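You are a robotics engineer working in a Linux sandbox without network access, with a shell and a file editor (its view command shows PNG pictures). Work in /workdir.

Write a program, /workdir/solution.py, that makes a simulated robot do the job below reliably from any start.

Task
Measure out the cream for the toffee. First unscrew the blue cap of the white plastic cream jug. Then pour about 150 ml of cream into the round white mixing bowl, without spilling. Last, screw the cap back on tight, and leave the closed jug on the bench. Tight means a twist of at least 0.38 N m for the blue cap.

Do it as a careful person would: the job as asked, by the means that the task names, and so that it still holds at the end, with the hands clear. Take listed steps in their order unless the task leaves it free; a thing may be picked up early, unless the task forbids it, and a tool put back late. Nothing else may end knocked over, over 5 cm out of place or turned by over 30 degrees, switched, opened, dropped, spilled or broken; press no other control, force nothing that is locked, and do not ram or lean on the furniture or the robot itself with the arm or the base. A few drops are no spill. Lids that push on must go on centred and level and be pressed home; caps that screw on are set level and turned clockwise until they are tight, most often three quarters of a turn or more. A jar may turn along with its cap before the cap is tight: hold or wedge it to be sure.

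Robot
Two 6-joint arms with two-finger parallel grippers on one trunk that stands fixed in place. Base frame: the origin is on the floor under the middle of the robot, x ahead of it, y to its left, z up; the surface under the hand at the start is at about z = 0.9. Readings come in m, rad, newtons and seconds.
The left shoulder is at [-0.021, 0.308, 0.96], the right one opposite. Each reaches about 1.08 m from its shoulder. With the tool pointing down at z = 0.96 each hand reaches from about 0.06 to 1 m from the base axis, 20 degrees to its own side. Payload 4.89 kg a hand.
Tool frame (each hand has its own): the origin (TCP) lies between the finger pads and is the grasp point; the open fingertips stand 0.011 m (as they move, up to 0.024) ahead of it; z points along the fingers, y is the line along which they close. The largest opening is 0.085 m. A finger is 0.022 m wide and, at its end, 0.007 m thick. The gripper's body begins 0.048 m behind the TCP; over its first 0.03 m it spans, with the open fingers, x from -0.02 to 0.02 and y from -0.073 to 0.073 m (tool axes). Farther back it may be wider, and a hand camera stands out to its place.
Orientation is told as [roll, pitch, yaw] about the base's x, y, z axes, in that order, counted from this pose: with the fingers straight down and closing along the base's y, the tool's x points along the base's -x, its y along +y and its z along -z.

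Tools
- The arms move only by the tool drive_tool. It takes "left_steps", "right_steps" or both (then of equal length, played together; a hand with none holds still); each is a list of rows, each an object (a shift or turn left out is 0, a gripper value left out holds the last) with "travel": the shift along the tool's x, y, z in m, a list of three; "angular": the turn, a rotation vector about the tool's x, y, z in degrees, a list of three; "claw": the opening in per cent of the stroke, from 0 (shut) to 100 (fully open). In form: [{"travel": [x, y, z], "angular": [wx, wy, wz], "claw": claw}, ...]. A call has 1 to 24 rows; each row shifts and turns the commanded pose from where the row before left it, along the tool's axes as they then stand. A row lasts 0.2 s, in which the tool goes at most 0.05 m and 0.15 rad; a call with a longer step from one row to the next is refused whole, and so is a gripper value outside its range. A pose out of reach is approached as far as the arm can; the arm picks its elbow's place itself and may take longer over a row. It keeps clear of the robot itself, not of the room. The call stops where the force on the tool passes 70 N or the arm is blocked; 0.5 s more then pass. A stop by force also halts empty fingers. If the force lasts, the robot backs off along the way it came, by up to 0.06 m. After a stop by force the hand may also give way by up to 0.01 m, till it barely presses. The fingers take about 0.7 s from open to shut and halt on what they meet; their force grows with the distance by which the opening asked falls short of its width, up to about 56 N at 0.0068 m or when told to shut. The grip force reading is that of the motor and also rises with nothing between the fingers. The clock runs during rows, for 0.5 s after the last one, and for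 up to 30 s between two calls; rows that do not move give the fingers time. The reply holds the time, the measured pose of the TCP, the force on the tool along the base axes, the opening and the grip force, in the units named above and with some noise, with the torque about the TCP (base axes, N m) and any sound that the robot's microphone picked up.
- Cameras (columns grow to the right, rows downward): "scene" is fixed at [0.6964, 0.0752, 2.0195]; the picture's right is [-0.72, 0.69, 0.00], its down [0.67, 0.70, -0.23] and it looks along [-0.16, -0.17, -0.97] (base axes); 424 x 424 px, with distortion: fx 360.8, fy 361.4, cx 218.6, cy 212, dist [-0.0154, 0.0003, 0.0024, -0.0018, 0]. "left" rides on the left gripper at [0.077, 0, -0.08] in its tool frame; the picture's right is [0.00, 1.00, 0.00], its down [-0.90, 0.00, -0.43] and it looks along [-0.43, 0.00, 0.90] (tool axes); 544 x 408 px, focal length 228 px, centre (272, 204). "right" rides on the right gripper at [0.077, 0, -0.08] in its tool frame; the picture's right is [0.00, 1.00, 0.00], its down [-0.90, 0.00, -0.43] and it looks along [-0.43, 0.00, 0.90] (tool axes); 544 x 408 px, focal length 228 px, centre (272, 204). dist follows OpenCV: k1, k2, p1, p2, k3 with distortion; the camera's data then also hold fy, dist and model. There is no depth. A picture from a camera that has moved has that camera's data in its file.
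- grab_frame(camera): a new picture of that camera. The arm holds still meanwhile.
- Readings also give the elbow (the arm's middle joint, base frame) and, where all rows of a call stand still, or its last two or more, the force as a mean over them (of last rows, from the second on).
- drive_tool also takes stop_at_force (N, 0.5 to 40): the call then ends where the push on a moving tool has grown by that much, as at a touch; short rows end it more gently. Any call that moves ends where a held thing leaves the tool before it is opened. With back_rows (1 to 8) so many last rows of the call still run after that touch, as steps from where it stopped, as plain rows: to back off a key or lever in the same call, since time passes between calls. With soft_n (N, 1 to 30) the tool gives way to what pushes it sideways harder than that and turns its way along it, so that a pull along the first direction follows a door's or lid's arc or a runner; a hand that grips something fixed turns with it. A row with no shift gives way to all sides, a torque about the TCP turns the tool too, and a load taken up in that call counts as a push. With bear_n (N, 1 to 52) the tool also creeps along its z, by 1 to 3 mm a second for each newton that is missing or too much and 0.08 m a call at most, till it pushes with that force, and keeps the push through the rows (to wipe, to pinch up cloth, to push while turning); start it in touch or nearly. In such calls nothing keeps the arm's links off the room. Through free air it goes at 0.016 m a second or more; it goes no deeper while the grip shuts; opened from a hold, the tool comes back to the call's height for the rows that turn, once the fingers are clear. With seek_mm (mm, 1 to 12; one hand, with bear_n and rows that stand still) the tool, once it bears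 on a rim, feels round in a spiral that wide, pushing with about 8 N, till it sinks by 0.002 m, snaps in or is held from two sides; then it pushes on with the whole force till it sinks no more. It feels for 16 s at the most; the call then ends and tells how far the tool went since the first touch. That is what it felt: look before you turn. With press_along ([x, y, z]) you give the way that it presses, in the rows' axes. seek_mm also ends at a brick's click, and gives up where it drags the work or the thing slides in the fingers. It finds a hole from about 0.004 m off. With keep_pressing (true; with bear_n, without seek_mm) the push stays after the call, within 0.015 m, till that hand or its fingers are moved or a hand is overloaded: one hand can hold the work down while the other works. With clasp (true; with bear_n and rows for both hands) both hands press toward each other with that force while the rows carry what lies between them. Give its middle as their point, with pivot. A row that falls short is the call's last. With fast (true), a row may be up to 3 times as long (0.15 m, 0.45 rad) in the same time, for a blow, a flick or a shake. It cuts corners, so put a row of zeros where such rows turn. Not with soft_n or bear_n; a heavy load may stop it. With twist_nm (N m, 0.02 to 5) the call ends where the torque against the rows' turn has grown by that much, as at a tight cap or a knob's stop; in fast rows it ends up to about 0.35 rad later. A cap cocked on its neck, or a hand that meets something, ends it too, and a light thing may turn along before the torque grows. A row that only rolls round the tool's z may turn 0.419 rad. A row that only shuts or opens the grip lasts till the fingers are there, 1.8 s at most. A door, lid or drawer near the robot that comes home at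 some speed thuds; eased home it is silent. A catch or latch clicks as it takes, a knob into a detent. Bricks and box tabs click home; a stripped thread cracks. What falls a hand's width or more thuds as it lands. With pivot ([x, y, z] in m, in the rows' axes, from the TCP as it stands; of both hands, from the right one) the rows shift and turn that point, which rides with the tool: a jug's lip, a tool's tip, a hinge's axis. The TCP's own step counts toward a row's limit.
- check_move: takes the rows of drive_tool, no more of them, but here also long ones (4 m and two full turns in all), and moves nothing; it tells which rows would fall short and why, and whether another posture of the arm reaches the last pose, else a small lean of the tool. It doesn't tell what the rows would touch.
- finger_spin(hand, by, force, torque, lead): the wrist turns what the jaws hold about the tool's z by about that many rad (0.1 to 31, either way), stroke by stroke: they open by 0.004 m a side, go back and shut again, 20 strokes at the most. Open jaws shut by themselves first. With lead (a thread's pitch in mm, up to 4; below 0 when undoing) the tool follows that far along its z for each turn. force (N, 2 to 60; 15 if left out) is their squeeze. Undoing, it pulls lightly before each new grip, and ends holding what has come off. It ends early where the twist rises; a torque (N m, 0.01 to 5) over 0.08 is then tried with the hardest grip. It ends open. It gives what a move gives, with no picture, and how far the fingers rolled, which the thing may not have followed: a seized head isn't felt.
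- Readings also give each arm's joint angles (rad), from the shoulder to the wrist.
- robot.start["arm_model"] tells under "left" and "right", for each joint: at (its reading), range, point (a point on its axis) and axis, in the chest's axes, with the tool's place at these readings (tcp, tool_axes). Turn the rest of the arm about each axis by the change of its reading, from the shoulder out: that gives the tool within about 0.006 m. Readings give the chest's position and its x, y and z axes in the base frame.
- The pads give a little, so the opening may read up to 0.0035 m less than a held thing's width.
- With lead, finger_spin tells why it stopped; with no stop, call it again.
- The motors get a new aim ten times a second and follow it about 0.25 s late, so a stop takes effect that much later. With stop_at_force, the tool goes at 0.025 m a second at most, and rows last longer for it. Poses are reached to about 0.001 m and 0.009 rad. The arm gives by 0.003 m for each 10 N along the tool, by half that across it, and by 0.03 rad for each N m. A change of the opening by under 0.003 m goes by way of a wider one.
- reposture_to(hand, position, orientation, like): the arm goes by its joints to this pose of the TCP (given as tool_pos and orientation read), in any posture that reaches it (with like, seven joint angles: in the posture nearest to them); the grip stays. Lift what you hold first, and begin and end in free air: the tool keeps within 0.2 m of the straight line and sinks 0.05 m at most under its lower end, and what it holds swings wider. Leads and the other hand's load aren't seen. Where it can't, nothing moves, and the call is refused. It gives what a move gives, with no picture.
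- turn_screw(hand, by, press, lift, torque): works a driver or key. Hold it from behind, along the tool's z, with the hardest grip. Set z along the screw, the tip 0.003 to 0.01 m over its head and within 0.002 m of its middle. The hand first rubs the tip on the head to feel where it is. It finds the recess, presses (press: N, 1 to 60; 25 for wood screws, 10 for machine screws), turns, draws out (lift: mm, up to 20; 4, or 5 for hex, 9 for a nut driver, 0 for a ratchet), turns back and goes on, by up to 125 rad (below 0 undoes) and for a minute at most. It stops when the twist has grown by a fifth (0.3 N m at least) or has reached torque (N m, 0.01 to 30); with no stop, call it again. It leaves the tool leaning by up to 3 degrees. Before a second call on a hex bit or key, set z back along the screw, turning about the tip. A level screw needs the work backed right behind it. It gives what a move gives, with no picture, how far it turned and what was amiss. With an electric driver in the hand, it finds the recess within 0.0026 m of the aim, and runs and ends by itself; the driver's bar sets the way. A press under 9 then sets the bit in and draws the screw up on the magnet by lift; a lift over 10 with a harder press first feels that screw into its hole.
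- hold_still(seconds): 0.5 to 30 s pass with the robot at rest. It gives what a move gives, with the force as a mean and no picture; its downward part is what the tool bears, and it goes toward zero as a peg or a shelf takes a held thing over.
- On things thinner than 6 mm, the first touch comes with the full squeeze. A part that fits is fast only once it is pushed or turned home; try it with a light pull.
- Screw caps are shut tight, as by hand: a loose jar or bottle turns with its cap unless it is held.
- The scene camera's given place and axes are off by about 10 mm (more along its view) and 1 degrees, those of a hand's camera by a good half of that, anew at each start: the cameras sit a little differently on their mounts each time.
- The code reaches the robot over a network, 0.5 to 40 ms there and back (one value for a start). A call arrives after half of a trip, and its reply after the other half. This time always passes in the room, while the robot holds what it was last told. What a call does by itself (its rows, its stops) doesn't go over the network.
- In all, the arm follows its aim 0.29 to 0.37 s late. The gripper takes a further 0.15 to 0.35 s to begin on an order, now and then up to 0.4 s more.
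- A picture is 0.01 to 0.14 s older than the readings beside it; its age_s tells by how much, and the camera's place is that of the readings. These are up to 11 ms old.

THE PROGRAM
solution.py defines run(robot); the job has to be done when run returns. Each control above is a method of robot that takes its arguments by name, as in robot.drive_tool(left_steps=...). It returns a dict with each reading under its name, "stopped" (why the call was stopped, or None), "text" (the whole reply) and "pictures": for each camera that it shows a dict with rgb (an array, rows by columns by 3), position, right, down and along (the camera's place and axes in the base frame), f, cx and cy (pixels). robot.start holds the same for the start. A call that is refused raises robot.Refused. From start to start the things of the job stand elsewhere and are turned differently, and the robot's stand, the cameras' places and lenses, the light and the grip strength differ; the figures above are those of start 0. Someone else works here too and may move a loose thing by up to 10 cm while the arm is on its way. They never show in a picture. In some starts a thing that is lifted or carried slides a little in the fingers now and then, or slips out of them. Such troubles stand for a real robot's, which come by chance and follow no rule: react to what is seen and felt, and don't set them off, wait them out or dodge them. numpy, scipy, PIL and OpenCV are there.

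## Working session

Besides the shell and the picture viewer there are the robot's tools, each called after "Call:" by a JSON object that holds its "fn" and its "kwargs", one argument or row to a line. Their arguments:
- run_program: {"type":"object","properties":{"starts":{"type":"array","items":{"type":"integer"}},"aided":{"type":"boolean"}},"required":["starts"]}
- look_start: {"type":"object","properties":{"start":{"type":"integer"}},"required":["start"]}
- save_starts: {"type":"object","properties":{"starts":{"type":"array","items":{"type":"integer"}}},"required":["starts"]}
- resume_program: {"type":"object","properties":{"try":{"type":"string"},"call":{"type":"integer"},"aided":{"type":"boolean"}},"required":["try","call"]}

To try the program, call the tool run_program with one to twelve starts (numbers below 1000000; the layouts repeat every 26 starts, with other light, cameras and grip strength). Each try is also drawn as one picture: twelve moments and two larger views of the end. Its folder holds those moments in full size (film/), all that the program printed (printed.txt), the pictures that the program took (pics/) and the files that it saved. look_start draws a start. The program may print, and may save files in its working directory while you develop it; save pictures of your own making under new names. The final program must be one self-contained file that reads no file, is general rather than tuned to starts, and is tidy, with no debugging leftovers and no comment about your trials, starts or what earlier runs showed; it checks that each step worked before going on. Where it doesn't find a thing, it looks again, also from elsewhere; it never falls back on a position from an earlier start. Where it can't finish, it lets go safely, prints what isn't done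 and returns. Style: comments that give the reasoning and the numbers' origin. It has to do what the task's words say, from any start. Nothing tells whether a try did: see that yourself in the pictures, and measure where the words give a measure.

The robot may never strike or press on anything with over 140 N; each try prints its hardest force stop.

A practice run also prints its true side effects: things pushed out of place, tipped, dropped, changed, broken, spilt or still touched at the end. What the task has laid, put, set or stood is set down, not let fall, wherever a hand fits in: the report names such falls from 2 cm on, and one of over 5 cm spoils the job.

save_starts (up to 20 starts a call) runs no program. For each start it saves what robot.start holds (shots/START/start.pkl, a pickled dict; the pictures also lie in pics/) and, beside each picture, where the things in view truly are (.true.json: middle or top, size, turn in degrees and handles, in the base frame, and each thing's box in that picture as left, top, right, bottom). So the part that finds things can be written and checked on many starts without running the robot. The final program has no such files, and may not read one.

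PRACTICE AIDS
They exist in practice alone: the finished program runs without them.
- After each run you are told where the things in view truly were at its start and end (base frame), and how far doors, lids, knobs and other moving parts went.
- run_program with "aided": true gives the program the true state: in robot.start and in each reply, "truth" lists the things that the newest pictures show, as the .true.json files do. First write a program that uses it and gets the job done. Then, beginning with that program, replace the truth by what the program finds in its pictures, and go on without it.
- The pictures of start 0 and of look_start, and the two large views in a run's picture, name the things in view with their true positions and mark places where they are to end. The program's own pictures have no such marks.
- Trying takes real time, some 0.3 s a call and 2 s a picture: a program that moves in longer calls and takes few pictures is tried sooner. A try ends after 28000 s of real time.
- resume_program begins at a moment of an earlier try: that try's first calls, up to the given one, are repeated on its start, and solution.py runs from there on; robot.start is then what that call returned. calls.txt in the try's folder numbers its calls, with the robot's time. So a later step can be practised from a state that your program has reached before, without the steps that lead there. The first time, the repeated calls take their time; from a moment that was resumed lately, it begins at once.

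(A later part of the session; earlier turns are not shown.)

```bash
cd /workdir; cat dev/p1.py
```

```text
import cv2
import numpy as np
from scipy import ndimage, optimize
from scipy.spatial.transform import Rotation, Slerp

UP = np.array([0.0, 0.0, 1.0])
TOOL_DOWN = np.diag([-1.0, 1.0, -1.0])      # the tool's axes at orientation [0, 0, 0]
OTHER = {"left": "right", "right": "left"}
BENCH_Z = 0.9

# The jug (m), measured in its own frame: origin under the neck, x toward the handle. Each level
# is a rounded rectangle |x|^n + |y / 0.8|^n = h^n with the half length h listed here.
JUG_LEVELS = [0.0, 0.002, 0.008, 0.115, 0.128, 0.14, 0.152, 0.162, 0.19, 0.2, 0.212, 0.222, 0.248]
JUG_HALF = [0.044, 0.052, 0.055, 0.055, 0.053, 0.048, 0.041, 0.038, 0.0355, 0.033, 0.025, 0.018, 0.017]
JUG_ASPECT, JUG_POWER, JUG_HEIGHT = 0.8, 3.5, 0.248
HANDLE_LINE = [(0.02, 0.218), (0.036, 0.215), (0.052, 0.208), (0.061, 0.193), (0.068, 0.174),
               (0.068, 0.155), (0.066, 0.135), (0.055, 0.117)]           # (x, z) of its middle
HANDLE_RADIUS = 0.008
CAP_RADIUS, CAP_HEIGHT = 0.0211, 0.014
CAP_ON_JUG = BENCH_Z + 0.244                # height of the cap's middle when it is tight
CAP_ON_BENCH = BENCH_Z + CAP_HEIGHT / 2
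BOWL_RADIUS, BOWL_HEIGHT, SCALE_HEIGHT = 0.096, 0.129, 0.078


def unit(v):
    return v / np.linalg.norm(v, axis=-1, keepdims=True)


def turn(vector):
    return Rotation.from_rotvec(vector).as_matrix()


def turn_vector(matrix):
    return Rotation.from_matrix(matrix).as_rotvec()


def heading(angle):
    return np.stack([np.cos(angle), np.sin(angle), np.zeros_like(angle)], -1)


def wrap(angle):
    return (angle + np.pi) % (2 * np.pi) - np.pi


def at_height(point, z):
    return np.array([point[0], point[1], z])


def lattice(reach, step, depth=0.0):
    """Shifts on a grid, up to `reach` either way in x and y and `depth` in z."""
    axes = [np.arange(-round(r / step), round(r / step) + 1) * step for r in (reach, reach, depth)]
    return np.stack(np.meshgrid(*axes), -1).reshape(-1, 3)


class View:
    """A picture with its camera, and the direction of the edges in it."""

    def __init__(self, picture):
        self.rgb = np.asarray(picture["rgb"], np.float32)
        self.eye = np.array(picture["position"], float)
        self.axes = np.array([picture["right"], picture["down"], picture["along"]], float)
        self.focal = np.array([picture["f"], picture.get("fy", picture["f"])])
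        self.centre = np.array([picture["cx"], picture["cy"]]) - 0.5
        self.dist = np.array(picture.get("dist", np.zeros(5)), float)
        # Edges are kept as twice their angle, so it is all one which side is the brighter, and
        # with a strength that levels off just above the picture's grain, so that a faint edge of
        # the white jug on a highlight counts as much as a hard one.
        soft = cv2.GaussianBlur(self.rgb, (0, 0), 1.0)
        gx, gy = (cv2.Sobel(soft, cv2.CV_32F, a, 1 - a) / 8 for a in (1, 0))
        power = (gx * gx + gy * gy).sum(2)
        grain = max(2.0, 6 * np.percentile(power, 25))
        self.edges = np.dstack([(gx * gx - gy * gy).sum(2), (2 * gx * gy).sum(2)]) / (power + grain)[..., None]
        self.free = np.ones(power.shape, np.float32)

    def distort(self, flat):
        k1, k2, p1, p2, k3 = self.dist
        x, y = flat[..., 0], flat[..., 1]
        r = x * x + y * y
        gain = 1 + r * (k1 + r * (k2 + r * k3))
        return np.stack([x * gain + 2 * p1 * x * y + p2 * (r + 2 * x * x),
                         y * gain + 2 * p2 * x * y + p1 * (r + 2 * y * y)], -1)

    def project(self, points):
        local = (points - self.eye) @ self.axes.T
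        flat = np.clip(local[..., :2] / np.maximum(local[..., 2:], 1e-3), -2, 2)
        return (self.distort(flat) if self.dist.any() else flat) * self.focal + self.centre

    def ray(self, pixels):
        flat = (pixels - self.centre) / self.focal
        ideal = flat
        for _ in range(4):
            ideal = ideal + flat - self.distort(ideal)
        return unit(np.concatenate([ideal, np.ones_like(ideal[..., :1])], -1) @ self.axes)

    def on_level(self, direction, z):
        return self.eye + direction * (z - self.eye[2]) / direction[..., 2:]

    def sample(self, image, points):
        """The image's values at a 2-d array of points in space; zero outside the picture."""
        return cv2.remap(image, self.project(points).astype(np.float32), None, cv2.INTER_LINEAR)

    def hide(self, balls, radii):
        """Leave out of every match what these balls (the robot's own parts) cover."""
        for ball, radius in zip(balls, radii):
            sight = unit(ball - self.eye)
            if sight @ self.axes[2] > 0.3 and np.linalg.norm(ball - self.eye) > 2 * radius:
                ring = ball + radius * unit(np.cross(sight, COMPASS @ self.axes[:2]))
                cv2.fillConvexPoly(self.free, cv2.convexHull(self.project(ring).astype(np.int32)), 0)
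        self.edges *= self.free[..., None]

    def match(self, points, tangents, shifts, blur=0.0):
        """For each shift of a curve in space, how well edges run along it: 1 all round, 0 by chance.

        Up to half of the curve may be hidden at no cost.
        """
        edges = cv2.GaussianBlur(self.edges, (0, 0), blur) if blur else self.edges
        field = np.dstack([edges, self.free])
        a, b = unit(self.project(points + 1e-3 * tangents) - self.project(points) + 1e-9).T
        scores = []
        for i in range(0, len(shifts), 2000):
            seen = self.sample(field, shifts[i:i + 2000, None] + points)
            agreement = seen[..., 0] @ (b * b - a * a) - seen[..., 1] @ (2 * a * b)
            scores.append(agreement / np.maximum(seen[..., 2].sum(1), len(points) / 2))
        return np.concatenate(scores)


def mount_error(view, tcp, axes):
    """Where a hand camera truly sits, less where it is said to (its own axes), from the open pads.

    The pads' sizes are the gripper's data. The mount's half degree of tilt is left: it is
    absorbed at the pads, and makes only 1 mm at 0.1 m beyond them.
    """
    points, tangents = [], []
    for s in (-1, 1):
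        corners = np.array([(0.011, 0.0495 * s, -0.01), (0.011, 0.0495 * s, 0.011), (0.011, 0.0425 * s, 0.011),
                            (-0.011, 0.0425 * s, 0.011), (-0.011, 0.0425 * s, -0.022)])
        for a, b, count in zip(corners, corners[1:], (8, 10, 16, 16)):
            points += [a + (b - a) * t for t in np.linspace(0.1, 0.9, count)]
            tangents += [unit(b - a)] * count
    points, tangents = tcp + np.array(points) @ axes.T, np.array(tangents) @ axes.T
    best = np.zeros(3)
    for reach, step in ((0.024, 0.0015), (0.003, 0.0003)):
        shifts = best + lattice(reach, step, reach)
        scores = view.match(points, tangents, shifts, blur=1.5)
        best = shifts[scores.argmax()]
    return -view.axes @ best, scores.max()


def circle(radius, count):
    angles = np.linspace(0, 2 * np.pi, count, endpoint=False)
    return radius * heading(angles), heading(angles + np.pi / 2)


CAP_EDGES = np.vstack([circle(CAP_RADIUS, 90)[0] + s * CAP_HEIGHT / 2 * UP for s in (-1, 1)])
COMPASS = circle(1.0, 32)[0][:, :2]


def blue_patches(view):
    """Each deep blue patch, largest first, as how far it reaches (px) in every compass direction.

    The arms' pale blue covers have nearly as much green as blue, and so drop out.
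    """
    red, green, blue = np.moveaxis(cv2.GaussianBlur(view.rgb, (0, 0), 0.7), 2, 0)
    depth = blue - (red + green) / 2
    mask = (depth > 35) & (blue > 1.25 * green) & (blue > 1.5 * red)
    count, labels, stats, _ = cv2.connectedComponentsWithStats(mask.astype(np.uint8))
    patches = []
    for label in sorted(range(1, count), key=lambda i: -stats[i, 4]):
        if stats[label, 4] < 40:
            break
        # The outline is taken at a fixed share of the patch's own colour, to a quarter pixel.
        x, y, width, height = stats[label, :4]
        window = np.s_[max(y - 3, 0):y + height + 3, max(x - 3, 0):x + width + 3]
        near = ndimage.binary_dilation(labels[window] == label, iterations=2)
        fine = cv2.resize(depth[window] * near, None, fx=4, fy=4) > 0.42 * np.median(depth[labels == label])
        contours = cv2.findContours(fine.astype(np.uint8), cv2.RETR_EXTERNAL, cv2.CHAIN_APPROX_NONE)[0]
        contour = max(contours, key=cv2.contourArea)
        if cv2.contourArea(contour) > 0.85 * cv2.contourArea(cv2.convexHull(contour)):
            pixels = (contour[:, 0] + 0.5) / 4 - 0.5 + [window[1].start, window[0].start]
            patches.append((pixels @ COMPASS.T).max(0))
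    return patches


def fit_cap(view, patch, z=None, level=True):
    """The cap that best gives a patch's outline: its middle, its lean (a turn), the misfit in radii.

    Its size gives the height unless z does.
    """
    pixel = 2 * patch @ COMPASS / len(COMPASS)
    start = view.eye + view.ray(pixel) * view.focal[0] * CAP_RADIUS / patch.mean()

    def unpack(v):
        return v[:3] if z is None else at_height(v, z), np.zeros(3) if level else at_height(v[3:], 0)

    def misfit(v):
        middle, lean = unpack(v)
        return (view.project(middle + CAP_EDGES @ turn(lean).T) @ COMPASS.T).max(0) - patch

    fit = optimize.least_squares(misfit, [*start, 0, 0], x_scale=[1e-3] * 3 + [0.03] * 2, loss="soft_l1")
    return *unpack(fit.x), np.sqrt(np.mean(fit.fun ** 2)) / patch.mean()


def fit_bowl(view, near, reach):
    """The middle of the bowl's rim within `reach` of a point, and how well it fits."""
    rim, tangents = circle(BOWL_RADIUS, 90)
    best = at_height(near, BENCH_Z + BOWL_HEIGHT)
    on_bench_or_scale = np.vstack([lattice(reach, 0.004) + z * UP for z in (0, SCALE_HEIGHT)])
    for shifts in (on_bench_or_scale, lattice(0.005, 0.001)):
        scores = view.match(best + rim, tangents, shifts)
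        best = best + shifts[scores.argmax()]
    return best, scores.max()


def jug_excess(points):
    """How far points (jug frame) lie outside the jug's body, sideways; below zero inside."""
    x, y, z = np.moveaxis(points, -1, 0)
    size = (abs(x) ** JUG_POWER + abs(y / JUG_ASPECT) ** JUG_POWER) ** (1 / JUG_POWER)
    return size - np.interp(z, JUG_LEVELS, JUG_HALF, left=0, right=0)


def jug_surface():
    """Points and normals of the body on a grid of level by angle, and of the handle's middle line."""
    levels = np.linspace(0, JUG_HEIGHT, 100)
    ring = heading(np.linspace(0, 2 * np.pi, 121))
    ring = ring / np.linalg.norm(ring, JUG_POWER, axis=1, keepdims=True) * [1, JUG_ASPECT, 0]
    body = np.interp(levels, JUG_LEVELS, JUG_HALF)[:, None, None] * ring + levels[:, None, None] * UP
    normals = unit(np.cross(np.gradient(body, axis=1), np.gradient(body, axis=0)))
    knots = np.insert(np.array(HANDLE_LINE), 1, 0, axis=1)
    handle = np.vstack([np.linspace(a, b, 8, endpoint=False) for a, b in zip(knots, knots[1:])])
    return body, normals, handle


JUG_BODY, JUG_NORMALS, JUG_HANDLE = jug_surface()


def jug_outline(eye, place, yaw, capped):
    """The edges that an upright jug shows to a camera: points and tangents in the base frame."""
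    spin = turn(yaw * UP)
    eye = (eye - place) @ spin
    # The body's outline is where its surface turns away from the camera.
    facing = ((eye - JUG_BODY) * JUG_NORMALS).sum(2) > 0
    grazing = np.zeros_like(facing)
    grazing[1:] |= facing[1:] != facing[:-1]
    grazing[:, 1:] |= facing[:, 1:] != facing[:, :-1]
    along = unit(np.gradient(JUG_HANDLE, axis=0))
    across = HANDLE_RADIUS * unit(np.cross(along, eye - JUG_HANDLE))
    points = [JUG_BODY[grazing], JUG_HANDLE + across, JUG_HANDLE - across]
    tangents = [unit(np.cross(JUG_NORMALS[grazing], eye - JUG_BODY[grazing])), along, along]
    if not capped:
        points.append(JUG_BODY[-1])
        tangents.append(unit(np.gradient(JUG_BODY[-1], axis=0)))
    points, tangents = np.vstack(points), np.vstack(tangents)
    # Drop what the body or the cap hides, and thin the rest to an even spacing as it is seen.
    sight = unit(eye - points)
    seen = jug_excess(points[:, None] + sight[:, None] * np.linspace(0, 0.25, 26)[:, None]).min(1) > -0.001
    at_top = points + sight * (JUG_HEIGHT - points[:, 2:]) / sight[:, 2:]
    if capped:
        seen &= np.hypot(at_top[:, 0], at_top[:, 1]) > CAP_RADIUS + 0.002
    keep = np.flatnonzero(seen)[np.unique(np.round(at_top[seen] / 0.002), axis=0, return_index=True)[1]]
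    return place + points[keep] @ spin.T, tangents[keep] @ spin.T


def fit_jug(view, place, reach, capped, yaw=None):
    """Place and yaw of the jug within `reach` of a place (and 30 degrees of a yaw), and how well it fits."""
    first_turns = np.arange(-180, 180, 10) if yaw is None else np.arange(-30, 31, 10)
    place, yaw, score = at_height(place, BENCH_Z), yaw or 0.0, 0.0
    stages = ((lattice(reach, 0.004), first_turns, 1.0),
              (lattice(0.006, 0.0015), np.arange(-12, 13, 4), 0.0),
              (lattice(0.002, 0.0005), np.arange(-3, 4), 0.0))
    for shifts, turns, blur in stages:
        yaws = yaw + np.radians(turns)
        scores = np.array([view.match(*jug_outline(view.eye, place, a, capped), shifts, blur) for a in yaws])
        i, j = np.unravel_index(scores.argmax(), scores.shape)
        place, yaw, score = place + shifts[j], wrap(yaws[i]), scores[i, j]
    return place, yaw, score
```

```bash
cd /workdir; cat dev/p2.py; cat dev/util.py
```

```text
# ---------------------------------------------------------------- the arms and the room

class Trouble(Exception):
    """A step did not work out as it should; it may be tried again."""


def tool_axes(yaw, lean=0.0):
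    """The tool with its fingers closing level, leaning from straight down so as to point along `yaw`."""
    yaw, lean = np.broadcast_arrays(yaw, lean)
    return Rotation.from_euler("yz", np.stack([-lean, yaw], -1)).as_matrix() @ TOOL_DOWN


def dot(a, b):
    return (a * b).sum(-1)


class Arm:
    """One arm in the posture it starts in (elbow up), with its links as chains of balls."""

    # Balls along the upper arm, elbow, forearm and three wrist links: how many, and their radius.
    LINKS = ((7, 0.055), (3, 0.06), (9, 0.042), (4, 0.045), (3, 0.045), (5, 0.043))
    # Balls in the tool frame (x, y, z, radius): the camera, the box opposite it, knuckles, open fingers.
    HAND = np.array([(0.08, 0, -0.092, 0.03), (-0.05, 0, -0.1, 0.032)] + [
        (0, s * y, z, r) for s in (-1, 1) for y, z, r in
        ((0.02, -0.066, 0.024), (0.052, -0.062, 0.024), (0.054, -0.032, 0.016), (0.047, -0.015, 0.012),
         (0.046, 0.002, 0.012))])
    RADII = np.concatenate([np.full(count, radius) for count, radius in LINKS] + [HAND[:, 3]])
    NEAR_LINKS, WRIST_ON, GRIPPER = np.s_[:17], np.s_[19:], np.s_[29:]

    def __init__(self, start, hand):
        model = start["arm_model"][hand]
        points, axes = np.array(model["point"]), np.array(model["axis"])
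        side = unit(points[1] - points[0])
        self.mirror = np.array([1.0, -1.0 if hand == "left" else 1.0, 1.0])
        self.base = points[0] + start["chest position"]
        self.offsets = (points[[1, 3, 5]] - points[0]) @ side
        self.upper, self.fore = (np.linalg.norm(np.cross(points[b] - points[a], side)) for a, b in ((1, 3), (3, 4)))
        self.wrist = abs((points[6] - points[5]) @ axes[5])
        self.tool = abs((model["tcp"] - points[5]) @ axes[6])
        # Stay off the joints' ends, and off a straight wrist, where the posture could flip.
        self.limits = np.delete(model["range"], 2, 0) + [0.15, -0.15]
        self.limits[4] = 0.35, np.pi - 0.35

    def joints(self, tcp, axes):
        """Joint angles for tool poses; NaN where one is out of reach."""
        x, z = axes[..., 0] * self.mirror, axes[..., 2] * self.mirror
        centre = (tcp - self.base) * self.mirror - self.tool * z
        with np.errstate(invalid="ignore"):
            pan = (np.arctan2(centre[..., 1], centre[..., 0])
                   - np.arcsin(self.offsets[2] / np.hypot(centre[..., 0], centre[..., 1])))
            out, side = heading(pan), heading(pan + np.pi / 2)
            droop = np.arctan2(-dot(z, out), -z[..., 2])
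            link = np.cos(droop)[..., None] * out - np.sin(droop)[..., None] * UP
            far, high = dot(centre - self.wrist * link, out), dot(centre - self.wrist * link, UP)
            elbow = np.arccos((far ** 2 + high ** 2 - self.upper ** 2 - self.fore ** 2) / (2 * self.upper * self.fore))
        lift = np.arctan2(far, high) - np.arctan2(self.fore * np.sin(elbow), self.upper + self.fore * np.cos(elbow))
        roll = np.arctan2(dot(np.cross(x, link), z), -dot(link, x))
        return np.stack([pan, lift, elbow, lift + elbow - droop, np.arccos(np.clip(dot(z, side), -1, 1)), roll], -1)

    def shape(self, joints):
        """The TCP, the tool's axes and the balls' middles at these joint angles."""
        pan, lift, elbow, bend, swing, roll = np.moveaxis(joints[..., None], -2, 0)
        out, side = heading(pan[..., 0]), heading(pan[..., 0] + np.pi / 2)
        droop = lift + elbow - bend
        link = np.cos(droop) * out - np.sin(droop) * UP
        z = np.cos(swing) * side - np.sin(swing) * (np.sin(droop) * out + np.cos(droop) * UP)
        x = -np.cos(roll) * link - np.sin(roll) * np.cross(z, link)
        at_elbow = self.upper * (np.sin(lift) * out + np.cos(lift) * UP)
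        at_wrist = at_elbow + self.fore * (np.sin(lift + elbow) * out + np.cos(lift + elbow) * UP)
        a, b, c = (offset * side for offset in self.offsets)
        centre = at_wrist + c + self.wrist * link
        ends = ((a, at_elbow + a), (at_elbow + b + 0.02 * side, at_elbow + a + 0.01 * side),
                (at_elbow + b, at_wrist + b), (at_wrist + b - 0.015 * side, at_wrist + c),
                (at_wrist + c - 0.015 * link, centre), (centre - 0.015 * z, centre + (self.tool - 0.1) * z))
        links = np.concatenate([np.linspace(*pair, count, axis=-2) for pair, (count, _) in zip(ends, self.LINKS)], -2)
        tcp = self.base + (centre + self.tool * z) * self.mirror
        x, z = x * self.mirror, z * self.mirror
        axes = np.stack([x, np.cross(z, x), z], -1)
        hand = tcp[..., None, :] + self.HAND[:, :3] @ np.swapaxes(axes, -1, -2)
        return tcp, axes, np.concatenate([self.base + links * self.mirror, hand], -2)


class Room:
    """The kitchen's furniture, laid out from where the bowl is first seen on its scale."""

    # Boxes as (x from, x to, y from, y to, z from, z to): x and y from the middle of the scale's
    # platform, z from the bench top. They were measured in the camera pictures, to about 0.01 m.
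    FURNITURE = np.array([
        (-0.30, 9, -9, 9, -9, 0),                       # bench
        (-0.37, 9, -9, -0.63, -9, 9),                   # tray rack
        (0.115, 9, -9, 9, 0.395, 9),                    # shelves, with all that is on them
        (0.12, 0.16, -0.57, -0.53, 0, 9),               # their post
        (0.26, 9, -9, 9, 0, 9),                         # socket and back rail
        (-0.175, 0.1, -0.105, 0.105, 0, SCALE_HEIGHT),  # scale
        (-0.21, 9, 0.16, 9, 0, 0.08),                   # hob
        (-0.14, 9, 0.15, 9, 0, 0.25)])                  # pan
    TRUNK = np.array([(-0.06, 0.17, -0.55, 0.55, 0, 0.8), (-0.06, 0.03, -0.03, 0.03, 0, 9)])    # beam, mast

    def __init__(self, bowl):
        self.origin = at_height(bowl, BENCH_Z)
        self.bowl = bowl
        self.jug = None                 # the jug's place while it stands free, else None

    def distance(self, points, with_jug=True):
        boxes = np.vstack([self.FURNITURE + np.repeat(self.origin, 2), self.TRUNK])
        beyond = np.maximum(boxes[:, 0::2] - points[..., None, :], points[..., None, :] - boxes[:, 1::2])
        nearest = (np.linalg.norm(np.maximum(beyond, 0), axis=-1) + np.minimum(beyond.max(-1), 0)).min(-1)
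        drums = [(self.bowl, BOWL_RADIUS + 0.006)]      # with its spout
        if with_jug and self.jug is not None:
            drums += [(self.jug + 0.222 * UP, 0.077), (self.jug + 0.252 * UP, CAP_RADIUS)]      # handle, cap
        for top, radius in drums:
            beyond = np.stack([np.linalg.norm((points - top)[..., :2], axis=-1) - radius, (points - top)[..., 2]])
            nearest = np.minimum(nearest, np.linalg.norm(np.maximum(beyond, 0), axis=0) + np.minimum(beyond.max(0), 0))
        return nearest

    def on_bench(self, point):
        x, y, _ = point - self.origin
        return -0.33 < x < 0.26 and -0.63 < y < 0.3


def gap_between(balls, radii, others, other_radii):
    squares = (dot(balls, balls)[..., None] + dot(others, others)[..., None, :]
               - 2 * balls @ np.swapaxes(others, -1, -2))
    return (np.sqrt(abs(squares)) - radii[:, None] - other_radii).min((-1, -2))


def straight(start, end, count=60):
    """Poses on the straight way from one pose (TCP, axes) to another."""
    share = np.linspace(0, 1, count)[:, None]
    return start[0] + share * (end[0] - start[0]), turn(share * turn_vector(end[1] @ start[1].T)) @ start[1]


class Hands:
    """The robot's controls in the base frame, with moves that keep off the room."""

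    MARGIN = 0.04       # from the room and the other arm; the room is known to about 0.015

    def __init__(self, robot):
        self.robot, self.reading = robot, robot.start
        self.arms = {hand: Arm(robot.start, hand) for hand in OTHER}
        self.room = None
        self.camera_error = {camera: np.zeros(3) for camera in ("scene", "left", "right")}

    def call(self, control, **arguments):
        try:
            self.reading = getattr(self.robot, control)(**arguments)
        except self.robot.Refused as refusal:
            raise Trouble(f"{control} was refused: {refusal}") from refusal
        return self.reading["stopped"] or ""

    def drive(self, hand, rows, **options):
        return self.call("drive_tool", **{hand + "_steps": rows}, **options)

    def pose(self, hand):
        spin = Rotation.from_euler("xyz", self.reading[hand + "_orientation"]).as_matrix()
        return np.array(self.reading[hand + "_tool_pos"]), spin @ TOOL_DOWN

    def joints(self, hand):
        return np.delete(self.reading[hand + "_joint angles"], 2)

    def balls(self, hand):
        return self.arms[hand].shape(self.joints(hand))[2]

    def width(self, hand):
        return self.reading[hand + "_grip_width"]

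    def grip(self, hand, percent):
        self.drive(hand, [{"claw": percent}])
        return self.width(hand)

    def load(self, hand, seconds):
        """The mean weight (N) that a hand bears."""
        self.call("hold_still", seconds=seconds)
        return -self.reading[hand + "_mean force"][2]

    def view(self, camera, picture=None):
        view = View(picture or self.robot.grab_frame(camera=camera)["pictures"][camera])
        view.eye += self.camera_error[camera] @ view.axes
        for hand in OTHER:
            view.hide(self.balls(hand), Arm.RADII + (0.01 if camera == "scene" else 0))
        return view

    def clearance(self, hand, joints, with_jug=True, with_other=True):
        """The arm's least distance from anything at these joint angles; -1 where it can't take them."""
        arm = self.arms[hand]
        within = ((joints > arm.limits[:, 0]) & (joints < arm.limits[:, 1])).all(-1)
        return np.where(within, self.gap(hand, np.nan_to_num(joints), with_jug, with_other), -1.0)

    def gap(self, hand, joints, with_jug=True, with_other=True):
        balls, radii = self.arms[hand].shape(joints)[2], Arm.RADII
        gaps = [(self.room.distance(balls, with_jug) - radii).min(-1),
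                gap_between(balls[..., Arm.GRIPPER, :], radii[Arm.GRIPPER],
                            balls[..., Arm.NEAR_LINKS, :], radii[Arm.NEAR_LINKS])]
        if with_other:
            gaps.append(gap_between(balls, radii, self.balls(OTHER[hand]), radii))
        return np.min(gaps, 0)

    def room_at(self, hand, tcp, axes, **options):
        return self.clearance(hand, self.arms[hand].joints(tcp, axes), **options)

    def follow(self, hand, path, pace=1.0, **options):
        """Drive through closely spaced poses. Pace 1 is 0.2 m/s or 0.6 rad/s, four fifths of the limit.

        Tells whether a touch that was asked for ended the move; any other stop is trouble.
        """
        tcps, axes = path
        turns = Rotation.from_matrix(axes)
        effort = np.maximum(np.linalg.norm(np.diff(tcps, axis=0), axis=1) / 0.04,
                            (turns[:-1].inv() * turns[1:]).magnitude() / 0.12) / pace
        progress = np.append(0, np.cumsum(effort + 1e-9))
        # The first and last row of each call are half as long, so that the cream isn't jerked about.
        calls = int(np.ceil(progress[-1] / 23))
        lengths = np.array([0.5] + [1.0] * (int(np.ceil(progress[-1] / calls)) - 1) + [0.5])
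        marks = np.append(0, np.cumsum(np.tile(lengths, calls)))
        marks = np.minimum(marks / marks[-1] * progress[-1], progress[-1])
        tcps = np.stack([np.interp(marks, progress, column) for column in tcps.T], -1)
        turns = Slerp(progress, turns)(marks)
        rows = [{"travel": shift.tolist(), "angular": spin.tolist()} for shift, spin in
                zip(turns[:-1].inv().apply(np.diff(tcps, axis=0)), (turns[:-1].inv() * turns[1:]).as_rotvec(True))]
        for i in range(0, len(rows), len(lengths)):
            stop = self.drive(hand, rows[i:i + len(lengths)], **options)
            if "as much as was asked" in stop:
                return True
            if stop:
                raise Trouble(stop)
        return False

    def move(self, hand, tcp, axes=None, pace=0.5, **options):
        """A straight move."""
        now = self.pose(hand)
        return self.follow(hand, straight(now, (tcp, now[1] if axes is None else axes)), pace, **options)

    def settle(self, hand, tcp, axes):
        """A straight move that ends within 1 mm: a long one alone misses by up to 3 mm."""
        for _ in range(3):
            now = self.pose(hand)
            if np.linalg.norm(now[0] - tcp) < 0.001 and np.linalg.norm(turn_vector(axes @ now[1].T)) < 0.012:
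                break
            self.move(hand, tcp, axes)

    def route(self, hand, goal):
        """Joint angles along a free way to `goal`: the direct one, bent at two points as far as needed."""
        arm, start = self.arms[hand], self.joints(hand)
        share = np.linspace(0, 1, 37)
        direct = start + share[:, None] * (goal - start)
        bumps = np.stack([np.interp(share, [0, 1 / 3, 2 / 3, 1], row) for row in np.eye(4)[1:3]], -1)
        # Where an end of the way is nearer to something than the margin, the way need only draw off from there.
        first, last = self.gap(hand, direct[[0, -1]]) - 0.003
        wanted = np.minimum(self.MARGIN, np.minimum(first + 0.15 * share, last + 0.15 * (1 - share)))
        low, high = np.minimum(arm.limits[:, 0], start), np.maximum(arm.limits[:, 1], start)
        random = np.random.default_rng(0)
        bends = np.zeros((1, 2, 6))
        for spread in (0.1, 0.2, 0.4, 0.4, 0.2, 0.2, 0.1, 0.1, 0.05, 0):
            ways = np.clip(direct + bumps @ bends, low, high)
            gaps = self.gap(hand, ways)
            lack = np.maximum(wanted - gaps, 0)
            best = np.argmin(100 * (lack.max(1) + lack.mean(1)) + np.linalg.norm(bends, axis=(1, 2)))
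            if lack[best].max() < 0.003:
                break
            bends = bends[best] + spread * random.normal(size=(80, 2, 6)) * np.linspace(0, 1, 80)[:, None, None]
        if (gaps[best] < np.minimum(wanted - 0.004, 0.015)).any():
            raise Trouble(f"no free way for the {hand} arm")
        return ways[best]

    def travel(self, hand, tcp, axes, pace=1.0):
        """Go to a pose through free air."""
        goal = self.arms[hand].joints(tcp, axes)
        if self.clearance(hand, goal) < 0:
            raise Trouble(f"no room for the {hand} arm at {np.round(tcp, 3)}")
        if abs(goal - self.joints(hand)).max() > 0.02:
            self.follow(hand, self.arms[hand].shape(self.route(hand, goal))[:2], pace)

    def rise(self, hand, z):
        """Take a hand straight up, or up and back where a shelf is over it, till all of it is above z."""
        tcp, axes = self.pose(hand)
        short = z - (self.balls(hand)[:, 2] - Arm.RADII)[Arm.WRIST_ON].min()
        if short > 0:
            ends = [tcp + short * UP - [back, 0, 0] for back in (0, 0.04, 0.08, 0.14, 0.2)]
            rooms = [self.room_at(hand, *straight((tcp, axes), (end, axes), 8), with_jug=False)[1:].min()
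                     for end in ends]
            self.move(hand, ends[np.argmax(np.minimum(rooms, 0.02))])
import json,pickle,glob,sys,time
import numpy as np, cv2
np.set_printoptions(precision=4,suppress=True,linewidth=200)
def loadpic(f):
    c=json.load(open(f.replace('.png','.json'))); c['rgb']=cv2.imread(f)[:,:,::-1].copy(); return c
def shot(s):
    d=pickle.load(open(f'/workdir/shots/{s}/start.pkl','rb')); T={}
    for c in ['scene','left','right']:
        for t in json.load(open(f'/workdir/shots/{s}/pics/000_{c}.true.json'))['things']: T[t['name']]=t
    j=T['cream jug']; y=np.radians(j['yaw']); T['neck']=np.array([j['centre'][0]-0.0108*np.cos(y),j['centre'][1]-0.0108*np.sin(y),0.9]); T['yaw']=y
    T['bowl']=np.array(T['white mixing bowl']['centre'][:2]+[1.107])+[0.0025,0,0]
    return d,T
def overlay(v,pts,k=3,box=None,size=None,txt=''):
    im=cv2.resize(v.rgb.astype(np.uint8)[:,:,::-1],None,fx=k,fy=k,interpolation=cv2.INTER_CUBIC)
    q=(v.project(pts)+0.5)*k
    for x,y in q: cv2.circle(im,(int(x),int(y)),1,(0,0,255),-1)
    if size:
        c=(q.min(0)+q.max(0))/2; r=int((q.max(0)-q.min(0)).max()*1.4); im=cv2.resize(cv2.getRectSubPix(im,(r,r),tuple(map(float,c))),(size,size),interpolation=cv2.INTER_AREA)
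    elif box: im=im[box[1]*k:box[3]*k,box[0]*k:box[2]*k].copy()
    cv2.putText(im,txt,(2,12),0,0.42,(0,255,0),1)
    return im
def tile(ims,n,f='/workdir/dev/m.png'):
    ims=ims+[ims[0]*0]*(-len(ims)%n); cv2.imwrite(f,np.vstack([np.hstack(ims[i:i+n]) for i in range(0,len(ims),n)]))
```

```bash
cd /workdir; cat dev/t_bowl.py; cat dev/lib0.py; cat solution.py | tail -80; ls runs; cat /tmp/bash_jobs.1000/bd1b83bb5c4e/stderr
```

```text
import sys; sys.path.insert(0,'/workdir/dev')
from util import *
exec(open('dev/p1.py').read()+open('dev/p2.py').read())
class Rb: pass
ims=[]
for s in range(26):
    d,T=shot(s); r=Rb(); r.start=d; H=Hands(r); o=[]
    for h in OTHER:
        H.camera_error[h],sc=mount_error(View(d['pictures'][h]),*H.pose(h)); o.append('%.2f'%sc)
        p,R,_=H.arms[h].shape(H.joints(h)); assert abs(p-H.pose(h)[0]).max()<0.002 and abs(R-H.pose(h)[1]).max()<0.005 and abs(H.arms[h].joints(p,R)-H.joints(h)).max()<1e-6
    v=H.view('scene',d['pictures']['scene']); b,sc=fit_bowl(v,[0.6,0.05],0.35); o+=[((b-T['bowl'])*1e3).round(),'%.2f'%sc]
    for h in OTHER:
        w=H.view(h,d['pictures'][h]); b2,sc=fit_bowl(w,b,0.06); o+=[h,((b2-T['bowl'])*1e3).round(),'%.2f'%sc]
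    t0=time.time(); res=[]
    for x in np.arange(-0.24,0.2,0.12):
        for y in np.arange(-0.52,0.2,0.12):
            pl,yaw,js=fit_jug(v,b+[x,y,0],0.06,True); res.append((js,pl))
    good=max([r[0] for r in res if np.linalg.norm(r[1]-T['neck'])<0.045]+[0]); bad=max([r for r in res if np.linalg.norm(r[1]-T['neck'])>0.045],key=lambda r:r[0])
    print(s,*o,'jug %.2f other %.2f'%(good,bad[0]),(bad[1]-b)[:2].round(2),'%.0fs'%(time.time()-t0))
    if s in(6,8,1): ims+=[cv2.resize((u.rgb*(0.5+0.5*u.free[...,None]*[1,1,1])+(1-u.free[...,None])*[60,0,0]).astype(np.uint8)[:,:,::-1],(330,330)) for u in (v,H.view('left',d['pictures']['left']))]
tile(ims,6)
import numpy as np, cv2, pickle
from scipy.spatial.transform import Rotation as Rot
R0=np.diag([-1.,1,-1])
def unit(v): v=np.asarray(v,float); return v/np.linalg.norm(v)
def rv(v): return Rot.from_rotvec(v).as_matrix()
def lg(R): return Rot.from_matrix(R).as_rotvec()
def frame(z,x):
    z=unit(z); x=np.asarray(x,float); x=unit(x-z*(x@z)); return np.column_stack([x,np.cross(z,x),z])
def rpy(R): return Rot.from_matrix(R@R0.T).as_euler('xyz').tolist()
class Bot:
    def __init__(s,robot):
        s.r=robot; s.last=robot.start
    def pose(s,h):
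        return np.array(s.last[h+'_tool_pos']),Rot.from_euler('xyz',s.last[h+'_orientation']).as_matrix()@R0
    def call(s,name,**k):
        o=getattr(s.r,name)(**k)
        if 'left_tool_pos' in o: s.last=o
        return o
    def show(s,h,tag=''):
        o=s.last
        print(tag,'t',o['t'],o[h+'_tool_pos'],o[h+'_orientation'],'F',o.get(h+'_mean force',o[h+'_contact_force']),'T',o[h+'_wrist_torque'],'w',o[h+'_grip_width'],o[h+'_gripper_force'],o.get('stopped'))
    def rows(s,p0,Ra,p1,R1,v=0.04,w=0.13,claw=None):
        d=lg(Ra.T@R1); n=max(1,int(np.ceil(max(np.linalg.norm(p1-p0)/v,np.linalg.norm(d)/w))))
        out=[]
        for i in range(n):
            Ri=Ra@rv(d*i/n)
            row={'travel':(Ri.T@(p1-p0)/n).tolist(),'angular':np.degrees(d/n).tolist()}
            if claw is not None: row['claw']=claw
            out.append(row)
        return out
    def move(s,h,p=None,R=None,v=0.04,w=0.13,claw=None,**k):
        p0,Ra=s.pose(h)
        p=p0 if p is None else np.asarray(p,float); R=Ra if R is None else R
        rows=s.rows(p0,Ra,p,R,v,w,claw)
        for i in range(0,len(rows),24):
            o=s.call('drive_tool',**{h+'_steps':rows[i:i+24]},**k)
            if o['stopped']: print('STOP',o['stopped']); break
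        return o
    def grip(s,h,c):
        return s.call('drive_tool',**{h+'_steps':[{'claw':c}]})
    def pic(s,c):
        return s.call('grab_frame',camera=c)
def truth(o,name):
    for t in o.get('truth',[]):
        if t['name']==name: return t

def Rz(a): return rv([0,0,a])
def side(a,t): return Rz(a)@rv([0,-(np.pi/2-t),0])@R0
def tr(o,*n):
    for k in n: 
        t=truth(o,k)
        if t: print('    TRUE',{a:b for a,b in t.items() if a not in('box','size')})
def extra(o):
    print('    >>',[l for l in o['text'].split('\n') if not l.startswith(('left_','right_','chest','t:','truth'))])
UP=np.array([0,0,1.])
            Ri=Ra@rv(d*i/n)
            row={'travel':(Ri.T@(p1-p0)/n).tolist(),'angular':np.degrees(d/n).tolist()}
            if claw is not None: row['claw']=claw
            out.append(row)
        return out
    def move(s,h,p=None,R=None,v=0.04,w=0.13,claw=None,**k):
        p0,Ra=s.pose(h)
        p=p0 if p is None else np.asarray(p,float); R=Ra if R is None else R
        rows=s.rows(p0,Ra,p,R,v,w,claw)
        for i in range(0,len(rows),24):
            o=s.call('drive_tool',**{h+'_steps':rows[i:i+24]},**k)
            if o['stopped']: print('STOP',o['stopped']); break
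        return o
    def grip(s,h,c):
        return s.call('drive_tool',**{h+'_steps':[{'claw':c}]})
    def pic(s,c):
        return s.call('grab_frame',camera=c)
def truth(o,name):
    for t in o.get('truth',[]):
        if t['name']==name: return t

def Rz(a): return rv([0,0,a])
def side(a,t): return Rz(a)@rv([0,-(np.pi/2-t),0])@R0
def tr(o,*n):
    for k in n: 
        t=truth(o,k)
        if t: print('    TRUE',{a:b for a,b in t.items() if a not in('box','size')})
def extra(o):
    print('    >>',[l for l in o['text'].split('\n') if not l.startswith(('left_','right_','chest','t:','truth'))])
UP=np.array([0,0,1.])
class Arm:
    def __init__(s,hand,start):
        m=start['arm_model'][hand]; P=np.array(m['point']); A=np.array(m['axis'])
        s.M=np.diag([1.,-1. if hand=='left' else 1.,1.])
        s.base=P[0]+np.array(start['chest position'])
        n=unit(P[1]-P[0]); flat=lambda v:np.linalg.norm(v-n*(v@n))
        s.off=[(P[i]-P[0])@n for i in (1,3,5)]
        s.l1,s.l2=flat(P[3]-P[1]),flat(P[4]-P[3]); s.l3=abs((P[6]-P[5])@A[5]); s.l4=abs((m['tcp']-P[5])@A[6])
        s.range=np.array(m['range'])
    def solve(s,p,R):
        M=s.M; z=M@R[:,2]; x=M@R[:,0]; c=M@(p-s.base)-s.l4*z; up=np.array([0,0,1.])
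        rho=np.hypot(c[0],c[1])
        if rho<s.off[2]+0.02: return None
        q1=np.arctan2(c[1],c[0])-np.arcsin(s.off[2]/rho)
        r=np.array([np.cos(q1),np.sin(q1),0]); n=np.array([-r[1],r[0],0])
        q6=np.arccos(z@n); ph=np.arctan2(-z@r,-z[2]); w=np.cos(ph)*r-np.sin(ph)*up
        q7=np.arctan2(np.cross(-w,x)@z,-w@x)
        w2=c-s.l3*w; a,h=w2@r,w2[2]
        k=(a*a+h*h-s.l1**2-s.l2**2)/(2*s.l1*s.l2)
        if abs(k)>1: return None
        q4=np.arccos(k); q2=np.arctan2(a,h)-np.arctan2(s.l2*np.sin(q4),s.l1+s.l2*k)
        e=s.l1*(np.sin(q2)*r+np.cos(q2)*up); w1=w2-(s.off[2]-s.off[1])*n
        links=[(s.off[0]*n,e+s.off[0]*n,0.055),(e+0.025*n,e+0.15*n,0.058),(e+s.off[1]*n,w1,0.04),(w1-0.02*n,w2,0.042),(w2-0.015*w,c+0.01*w,0.042),(c-0.02*z,c+(s.l4-0.09)*z,0.042)]
        links=[(s.base+M@a,s.base+M@b,r_) for a,b,r_ in links]
        T=lambda *v:p+R@np.array(v)
        links+=[(T(0,-.055,-.065),T(0,.055,-.065),0.022),(T(0,.05,-.05),T(0,.046,0.002),0.012),(T(0,-.05,-.05),T(0,-.046,0.002),0.012),(T(0.05,0,-.1),T(0.08,0,-.09),0.03)]
        return np.array([q1,q2,0,q4,q2+q4-ph,q6,q7]),links
def balls(links,n=6):
    t=np.linspace(0,1,n)[:,None]
    return np.vstack([a+(b-a)*t for a,b,r in links]),np.repeat([l[2] for l in links],n)
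def boxd(P,lo,hi): return np.linalg.norm(np.maximum(0,np.maximum(np.array(lo)-P,P-np.array(hi))),axis=1)
def run(robot):
    b=Bot(robot); o=b.call('hold_still',seconds=0.5)
    a=np.radians(-25); RL=side(a,np.radians(20))
    o=b.grip('left',90)
    p,R=b.pose('left'); p[2]=1.078
    b.move('left',p,RL); o=b.grip('left',0); o=b.grip('left',80); o=b.grip('left',0); b.show('left'); o=b.pic('scene'); tr(o,'cream jug')
    T=truth(o,'cream jug'); y=np.radians(T['yaw']); neck=np.array(T['centre'])-0.0108*np.array([np.cos(y),np.sin(y),0]); neck[2]=1.148
    p,R=b.pose('right'); inh=R.T@(truth(o,'blue cap')['centre']-p)
    R=Rz(np.radians(65))@R0
    def st(o,tag):
        c=truth(o,'blue cap'); print(tag,o['t'],(Rz(y).T@(c['centre']-neck)*1000).round(1),c['tilt'],c['yaw'],o.get('right_mean force',o['right_contact_force']),o['right_wrist_torque'],(o['stopped'] or '')[:200])
    b.move('right',neck+0.05*UP-R@inh,R)
    for d in [(0,0),(3,0),(-3,0),(0,4),(0,-4),(5,3),(-6,-2),(-1,0)]:
        tgt=neck+Rz(y)@[d[0]/1e3,d[1]/1e3,0]
        for k in range(2): b.move('right',tgt+0.018*UP-R@inh,R)
        o=b.call('drive_tool',right_steps=[{'travel':[0,0,0.001]}]*22,stop_at_force=4); o['stopped']=None; st(o,d)
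        o=b.call('drive_tool',right_steps=[{}]*3,bear_n=8,seek_mm=6); st(o,'  seek'); extra(o)
        o=b.call('drive_tool',right_steps=[{'travel':[0,0,-0.002]}]*9,stop_at_force=14); st(o,'  up')
        p,R_=b.pose('right'); print('   ',(R_.T@(truth(o,'blue cap')['centre']-p)).round(4),truth(o,'cream jug')['centre'])
002_start1
004_start23
005_start23
006_start23
007_start23
008_start23
009_start23
010_start7
011_start7
012_start7
013_start7
```

View /workdir/start0/pics/000_scene.png

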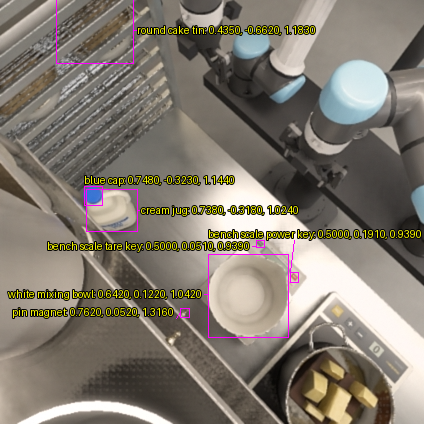

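```bash
sleep 120; cat /tmp/bash_jobs.1000/bd1b83bb5c4e/stdout; cat /tmp/bash_jobs.1000/bd1b83bb5c4e/rc; cd /workdir; cat dev/e6.py | head -80
```

```text
0 0.57 0.52 [-3. -3.  0.] 0.77 left [-5. -5.  0.] 0.86 right [-6.  2.  0.] 0.64 jug 0.73 other 0.41 [0.   0.02] 22s
1 0.66 0.59 [-7. 10.  0.] 0.83 left [-9. -1.  0.] 0.80 right [-12.   8.   0.] 0.68 jug 0.56 other 0.54 [0.02 0.02] 27s
2 0.53 0.54 [-8. -7.  0.] 0.87 left [-12.   3.   0.] 0.86 right [-12.   0.   0.] 0.83 jug 0.77 other 0.51 [0.01 0.01] 28s
3 0.60 0.59 [ 3. 33.  0.] 0.75 left [-8.  7.  0.] 0.71 right [-12.   5.   0.] 0.87 jug 0.66 other 0.55 [-0.12 -0.05] 31s
4 0.59 0.56 [  3. -10.   0.] 0.89 left [-10.  -7.   0.] 0.97 right [-12.  10.   0.] 0.77 jug 0.72 other 0.43 [-0.    0.01] 28s
5 0.61 0.62 [6. 0. 0.] 0.90 left [-12.   0.   0.] 0.86 right [-13.   5.   0.] 0.73 jug 0.56 other 0.50 [0.   0.02] 25s
6 0.64 0.51 [ 11. -16.   0.] 0.84 left [-6.  0.  0.] 0.84 right [-7.  0.  0.] 0.83 jug 0.84 other 0.46 [-0.14  0.03] 29s
7 0.56 0.54 [-10.   1.   0.] 0.85 left [-3. -4.  0.] 0.86 right [-13.  -4.   0.] 0.90 jug 0.61 other 0.52 [-0.15  0.01] 24s
8 0.60 0.64 [4. 2. 0.] 0.89 left [4. 2. 0.] 0.61 right [-14.  -6.   0.] 0.93 jug 0.67 other 0.54 [-0.22  0.11] 27s
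9 0.65 0.56 [-10.  -3.   0.] 0.72 left [-11.  -3.   0.] 0.85 right [-10. -11.   0.] 0.96 jug 0.86 other 0.61 [-0.29 -0.46] 24s
10 0.49 0.50 [-5.  2.  0.] 0.87 left [-5.  1.  0.] 0.80 right [-12.   4.   0.] 0.70 jug 0.74 other 0.55 [ 0.02 -0.  ] 23s
11 0.63 0.57 [-19.  -4.   0.] 0.92 left [-6. -2.  0.] 0.94 right [-53. -17. -78.] 0.41 jug 0.67 other 0.47 [0.   0.01] 27s
12 0.43 0.57 [ 6. 13.  0.] 0.87 left [-9. -2.  0.] 0.83 right [ -8. -14.   0.] 0.59 jug 0.68 other 0.51 [-0.25 -0.08] 25s
13 0.49 0.55 [-17.   5.   0.] 0.89 left [-0.  4.  0.] 0.66 right [-6. -3.  0.] 0.84 jug 0.87 other 0.46 [-0.21 -0.15] 23s
14 0.63 0.69 [-6.  7.  0.] 0.88 left [-2. -4.  0.] 0.74 right [-8. -5.  0.] 0.81 jug 0.67 other 0.47 [ 0.   -0.01] 30s
15 0.64 0.56 [12.  0.  0.] 0.85 left [-7.  1.  0.] 0.77 right [-8.  3.  0.] 0.77 jug 0.76 other 0.58 [0.02 0.  ] 25s
16 0.50 0.55 [ 6. 11.  0.] 0.89 left [-6.  1.  0.] 0.80 right [-10.  -4.   0.] 0.69 jug 0.63 other 0.51 [ 0.02 -0.02] 24s
17 0.47 0.61 [17. -8.  0.] 0.90 left [11.  3.  0.] 0.81 right [-13.  -6.   0.] 0.91 jug 0.72 other 0.50 [0.   0.02] 28s
18 0.52 0.52 [-34.   9.   0.] 0.88 left [-1.  2.  0.] 0.83 right [-43. -20. -78.] 0.60 jug 0.65 other 0.52 [0.02 0.  ] 23s
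19 0.50 0.55 [ -7. -24.   0.] 0.77 left [-6. -1.  0.] 0.81 right [-6.  0.  0.] 0.81 jug 0.86 other 0.46 [ 0.14 -0.05] 27s
20 0.53 0.50 [-2. 15.  0.] 0.89 left [-10.   2.   0.] 0.86 right [-5.  3.  0.] 0.74 jug 0.77 other 0.44 [ 0.17 -0.55] 27s
21 0.62 0.53 [3. 0. 0.] 0.84 left [-9. -2.  0.] 0.79 right [-12.  -1.   0.] 0.93 jug 0.73 other 0.43 [-0.21 -0.29] 31s
22 0.57 0.55 [-3.  4.  0.] 0.85 left [10.  5.  0.] 0.58 right [-14.  -5.   0.] 0.46 jug 0.73 other 0.50 [0.16 0.07] 29s
23 0.51 0.61 [-10.   6.   0.] 0.94 left [16. -1.  0.] 0.75 right [-17.  -2.   0.] 0.70 jug 0.56 other 0.56 [0.01 0.  ] 24s
24 0.46 0.54 [-10.  14.   0.] 0.91 left [-14.   5.   0.] 0.88 right [-12.  -4.   0.] 0.71 jug 0.65 other 0.63 [0.01 0.  ] 29s
25 0.53 0.60 [ -1.  28. -78.] 0.73 left [-9.  0.  0.] 0.84 right [-8. -2.  0.] 0.76 jug 0.75 other 0.53 [-0.16 -0.13] 25s
0
def run(robot):
    b=Bot(robot)
    cap=np.array(truth(robot.start,'blue cap')['centre']); bowl=np.array(truth(robot.start,'white mixing bowl')['centre'])
    yaw=np.radians(truth(robot.start,'cream jug')['yaw'])
    a=np.radians(-25); W=np.array([bowl[0]-0.12,bowl[1]-0.30,0.9]); u=np.array([np.cos(a),np.sin(a),0])
    b.move('left',[0.35,0.3,1.35])
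    turn=(a-yaw+np.pi)%(2*np.pi)-np.pi
    Ra=Rz(-turn/2)@R0
    b.move('right',cap+0.07*UP,Ra); o=b.pic('right')
    cap=np.array(truth(o,'blue cap')['centre'])
    b.move('right',cap+0.004*UP,Ra,v=0.02)
    b.grip('right',0); b.show('right','gripped')
    b.move('right',cap+0.024*UP,Ra,v=0.01); o=b.call('hold_still',seconds=1); b.show('right','lifted')
    for k in range(1,7):
        Rb=Rz(turn*(k/6-0.5))@R0
        o=b.move('right',(cap+0.024*UP)*(1-k/6)+k/6*(W+0.268*UP),Rb); b.show('right'); tr(o,'blue cap')
    T=np.mean([b.call('hold_still',seconds=0.5)['right_wrist_torque'] for _ in range(3)],0); T[2]=0
    o=b.move('right',None,rv(T/(10.4*0.19))@Rb); b.show('right','levelled'); tr(o,'cream jug')
    o=b.move('right',W+0.24*UP,None,v=0.003,stop_at_force=8); b.show('right'); tr(o,'cream jug')
    o=b.call('hold_still',seconds=0.5); b.show('right')
    b.grip('right',100); b.move('right',W+0.33*UP,Rb); o=b.pic('right'); tr(o,'cream jug','blue cap')
    W[:2]=truth(o,'blue cap')['centre'][:2]
    RL=side(a,np.radians(20)); G=W+0.176*UP
    b.move('left',G-0.11*u+0.12*UP,RL)
    b.move('left',G-0.11*u,RL)
    b.move('left',G,RL,v=0.02);b.show('left')
    o=b.grip('left',0); b.show('left','gripped'); o=b.pic('left');  tr(o,'cream jug','blue cap'); o=b.pic('right')
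    cap=np.array(truth(o,'blue cap')['centre'])
    b.move('right',cap+0.008*UP,Rb,v=0.02); b.show('right')
    o=b.call('finger_spin',hand='right',by=-12,force=50,torque=1.5,lead=-3); b.show('right'); b.show('left'); extra(o); o=b.pic('right');tr(o,'cream jug','blue cap'); b.pic('left')
    b.move('right',cap+0.06*UP,v=0.02); b.pic('right'); b.pic('left')
    b.move('right',cap+np.array([-0.08,-0.05,0.2]),R0)
    p,R=b.pose('left')
    o=b.move('left',p+0.03*UP,v=0.01)
    bowl=np.array([0.642,0.172,1.107])
    p,R=b.pose('left'); a=np.radians(-25)
    J=Rz(a); lip=p-0.178*UP+J@[0,0.014,0.248]
    Rt=J.T@R; pt=J.T@(p-lip)
    def go(l,a,t,**k):
        J=Rz(np.radians(a))@rv([-np.radians(t),0,0]); return b.move('left',l+J@pt,J@Rt,**k)
    go(bowl+[-0.06,-0.2,0.09],-15,35,v=0.02,w=0.06); b.show('left',35)
    o=go(bowl+[-0.02,-0.1,0.09],-10,62,v=0.02,w=0.06); b.show('left',62); tr(o,'cream jug')
    L=bowl+[-0.005,-0.03,0.08]
    for k in (0.33,0.66):
        o=go((bowl+[-0.02,-0.1,0.09])*(1-k)+k*L,-10,62+13*k,v=0.02,w=0.03); b.show('left',k); tr(o,'cream jug'); extra(o)
        if o['left_grip_width']<0.03: b.pic('scene'); return
    o=go(L,-10,75,v=0.02,w=0.03); extra(o); b.show('left',75); tr(o,'cream jug'); b.pic('scene'); b.pic('left'); b.pic('right')
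    o=b.call('hold_still',seconds=10); b.show('left'); F0=o['left_mean force'][2]
    ax=-Rz(np.radians(-10))[:,0]
    def tip(d,n=1):
        p,R=b.pose('left')
        return b.call('drive_tool',left_steps=[{'angular':(R.T@ax*d/n).tolist()}]*n,pivot=(-Rt.T@pt).tolist())
    t=75
    while t<100:
        t+=1; o=tip(1); o=b.call('hold_still',seconds=3)
        p,R=b.pose('left'); J=R@Rt.T
        m=o['left_mean force'][2]-F0
        print(t,o['t'],'tilt %.2f'%np.degrees(np.arccos(J[2,2])),truth(o,'cream jug')['tilt'],'lip',(p-J@pt).round(3),'m %.2f'%m,o['left_wrist_torque'],o['left_grip_width'])
        if m>0.3: b.pic('scene'); b.pic('right')
        if m>1.2: break
        if o['left_grip_width']<0.03: return
    b.pic('left')
    tip(-10,3); o=b.call('hold_still',seconds=10); b.show('left'); tr(o,'cream jug','white mixing bowl'); b.pic('scene')
    go(bowl+[-0.02,-0.1,0.09],-10,62,v=0.02,w=0.06)
    go(bowl+[-0.06,-0.2,0.09],-15,35,v=0.02,w=0.06)
    o=go(lip,-25,0,v=0.02,w=0.06); b.show('left'); tr(o,'cream jug')
    p,R=b.pose('left')
    o=b.move('left',p-0.04*UP,v=0.003,stop_at_force=12); b.show('left'); tr(o,'cream jug')
    o=b.call('hold_still',seconds=1); b.show('left'); b.pic('left')
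```

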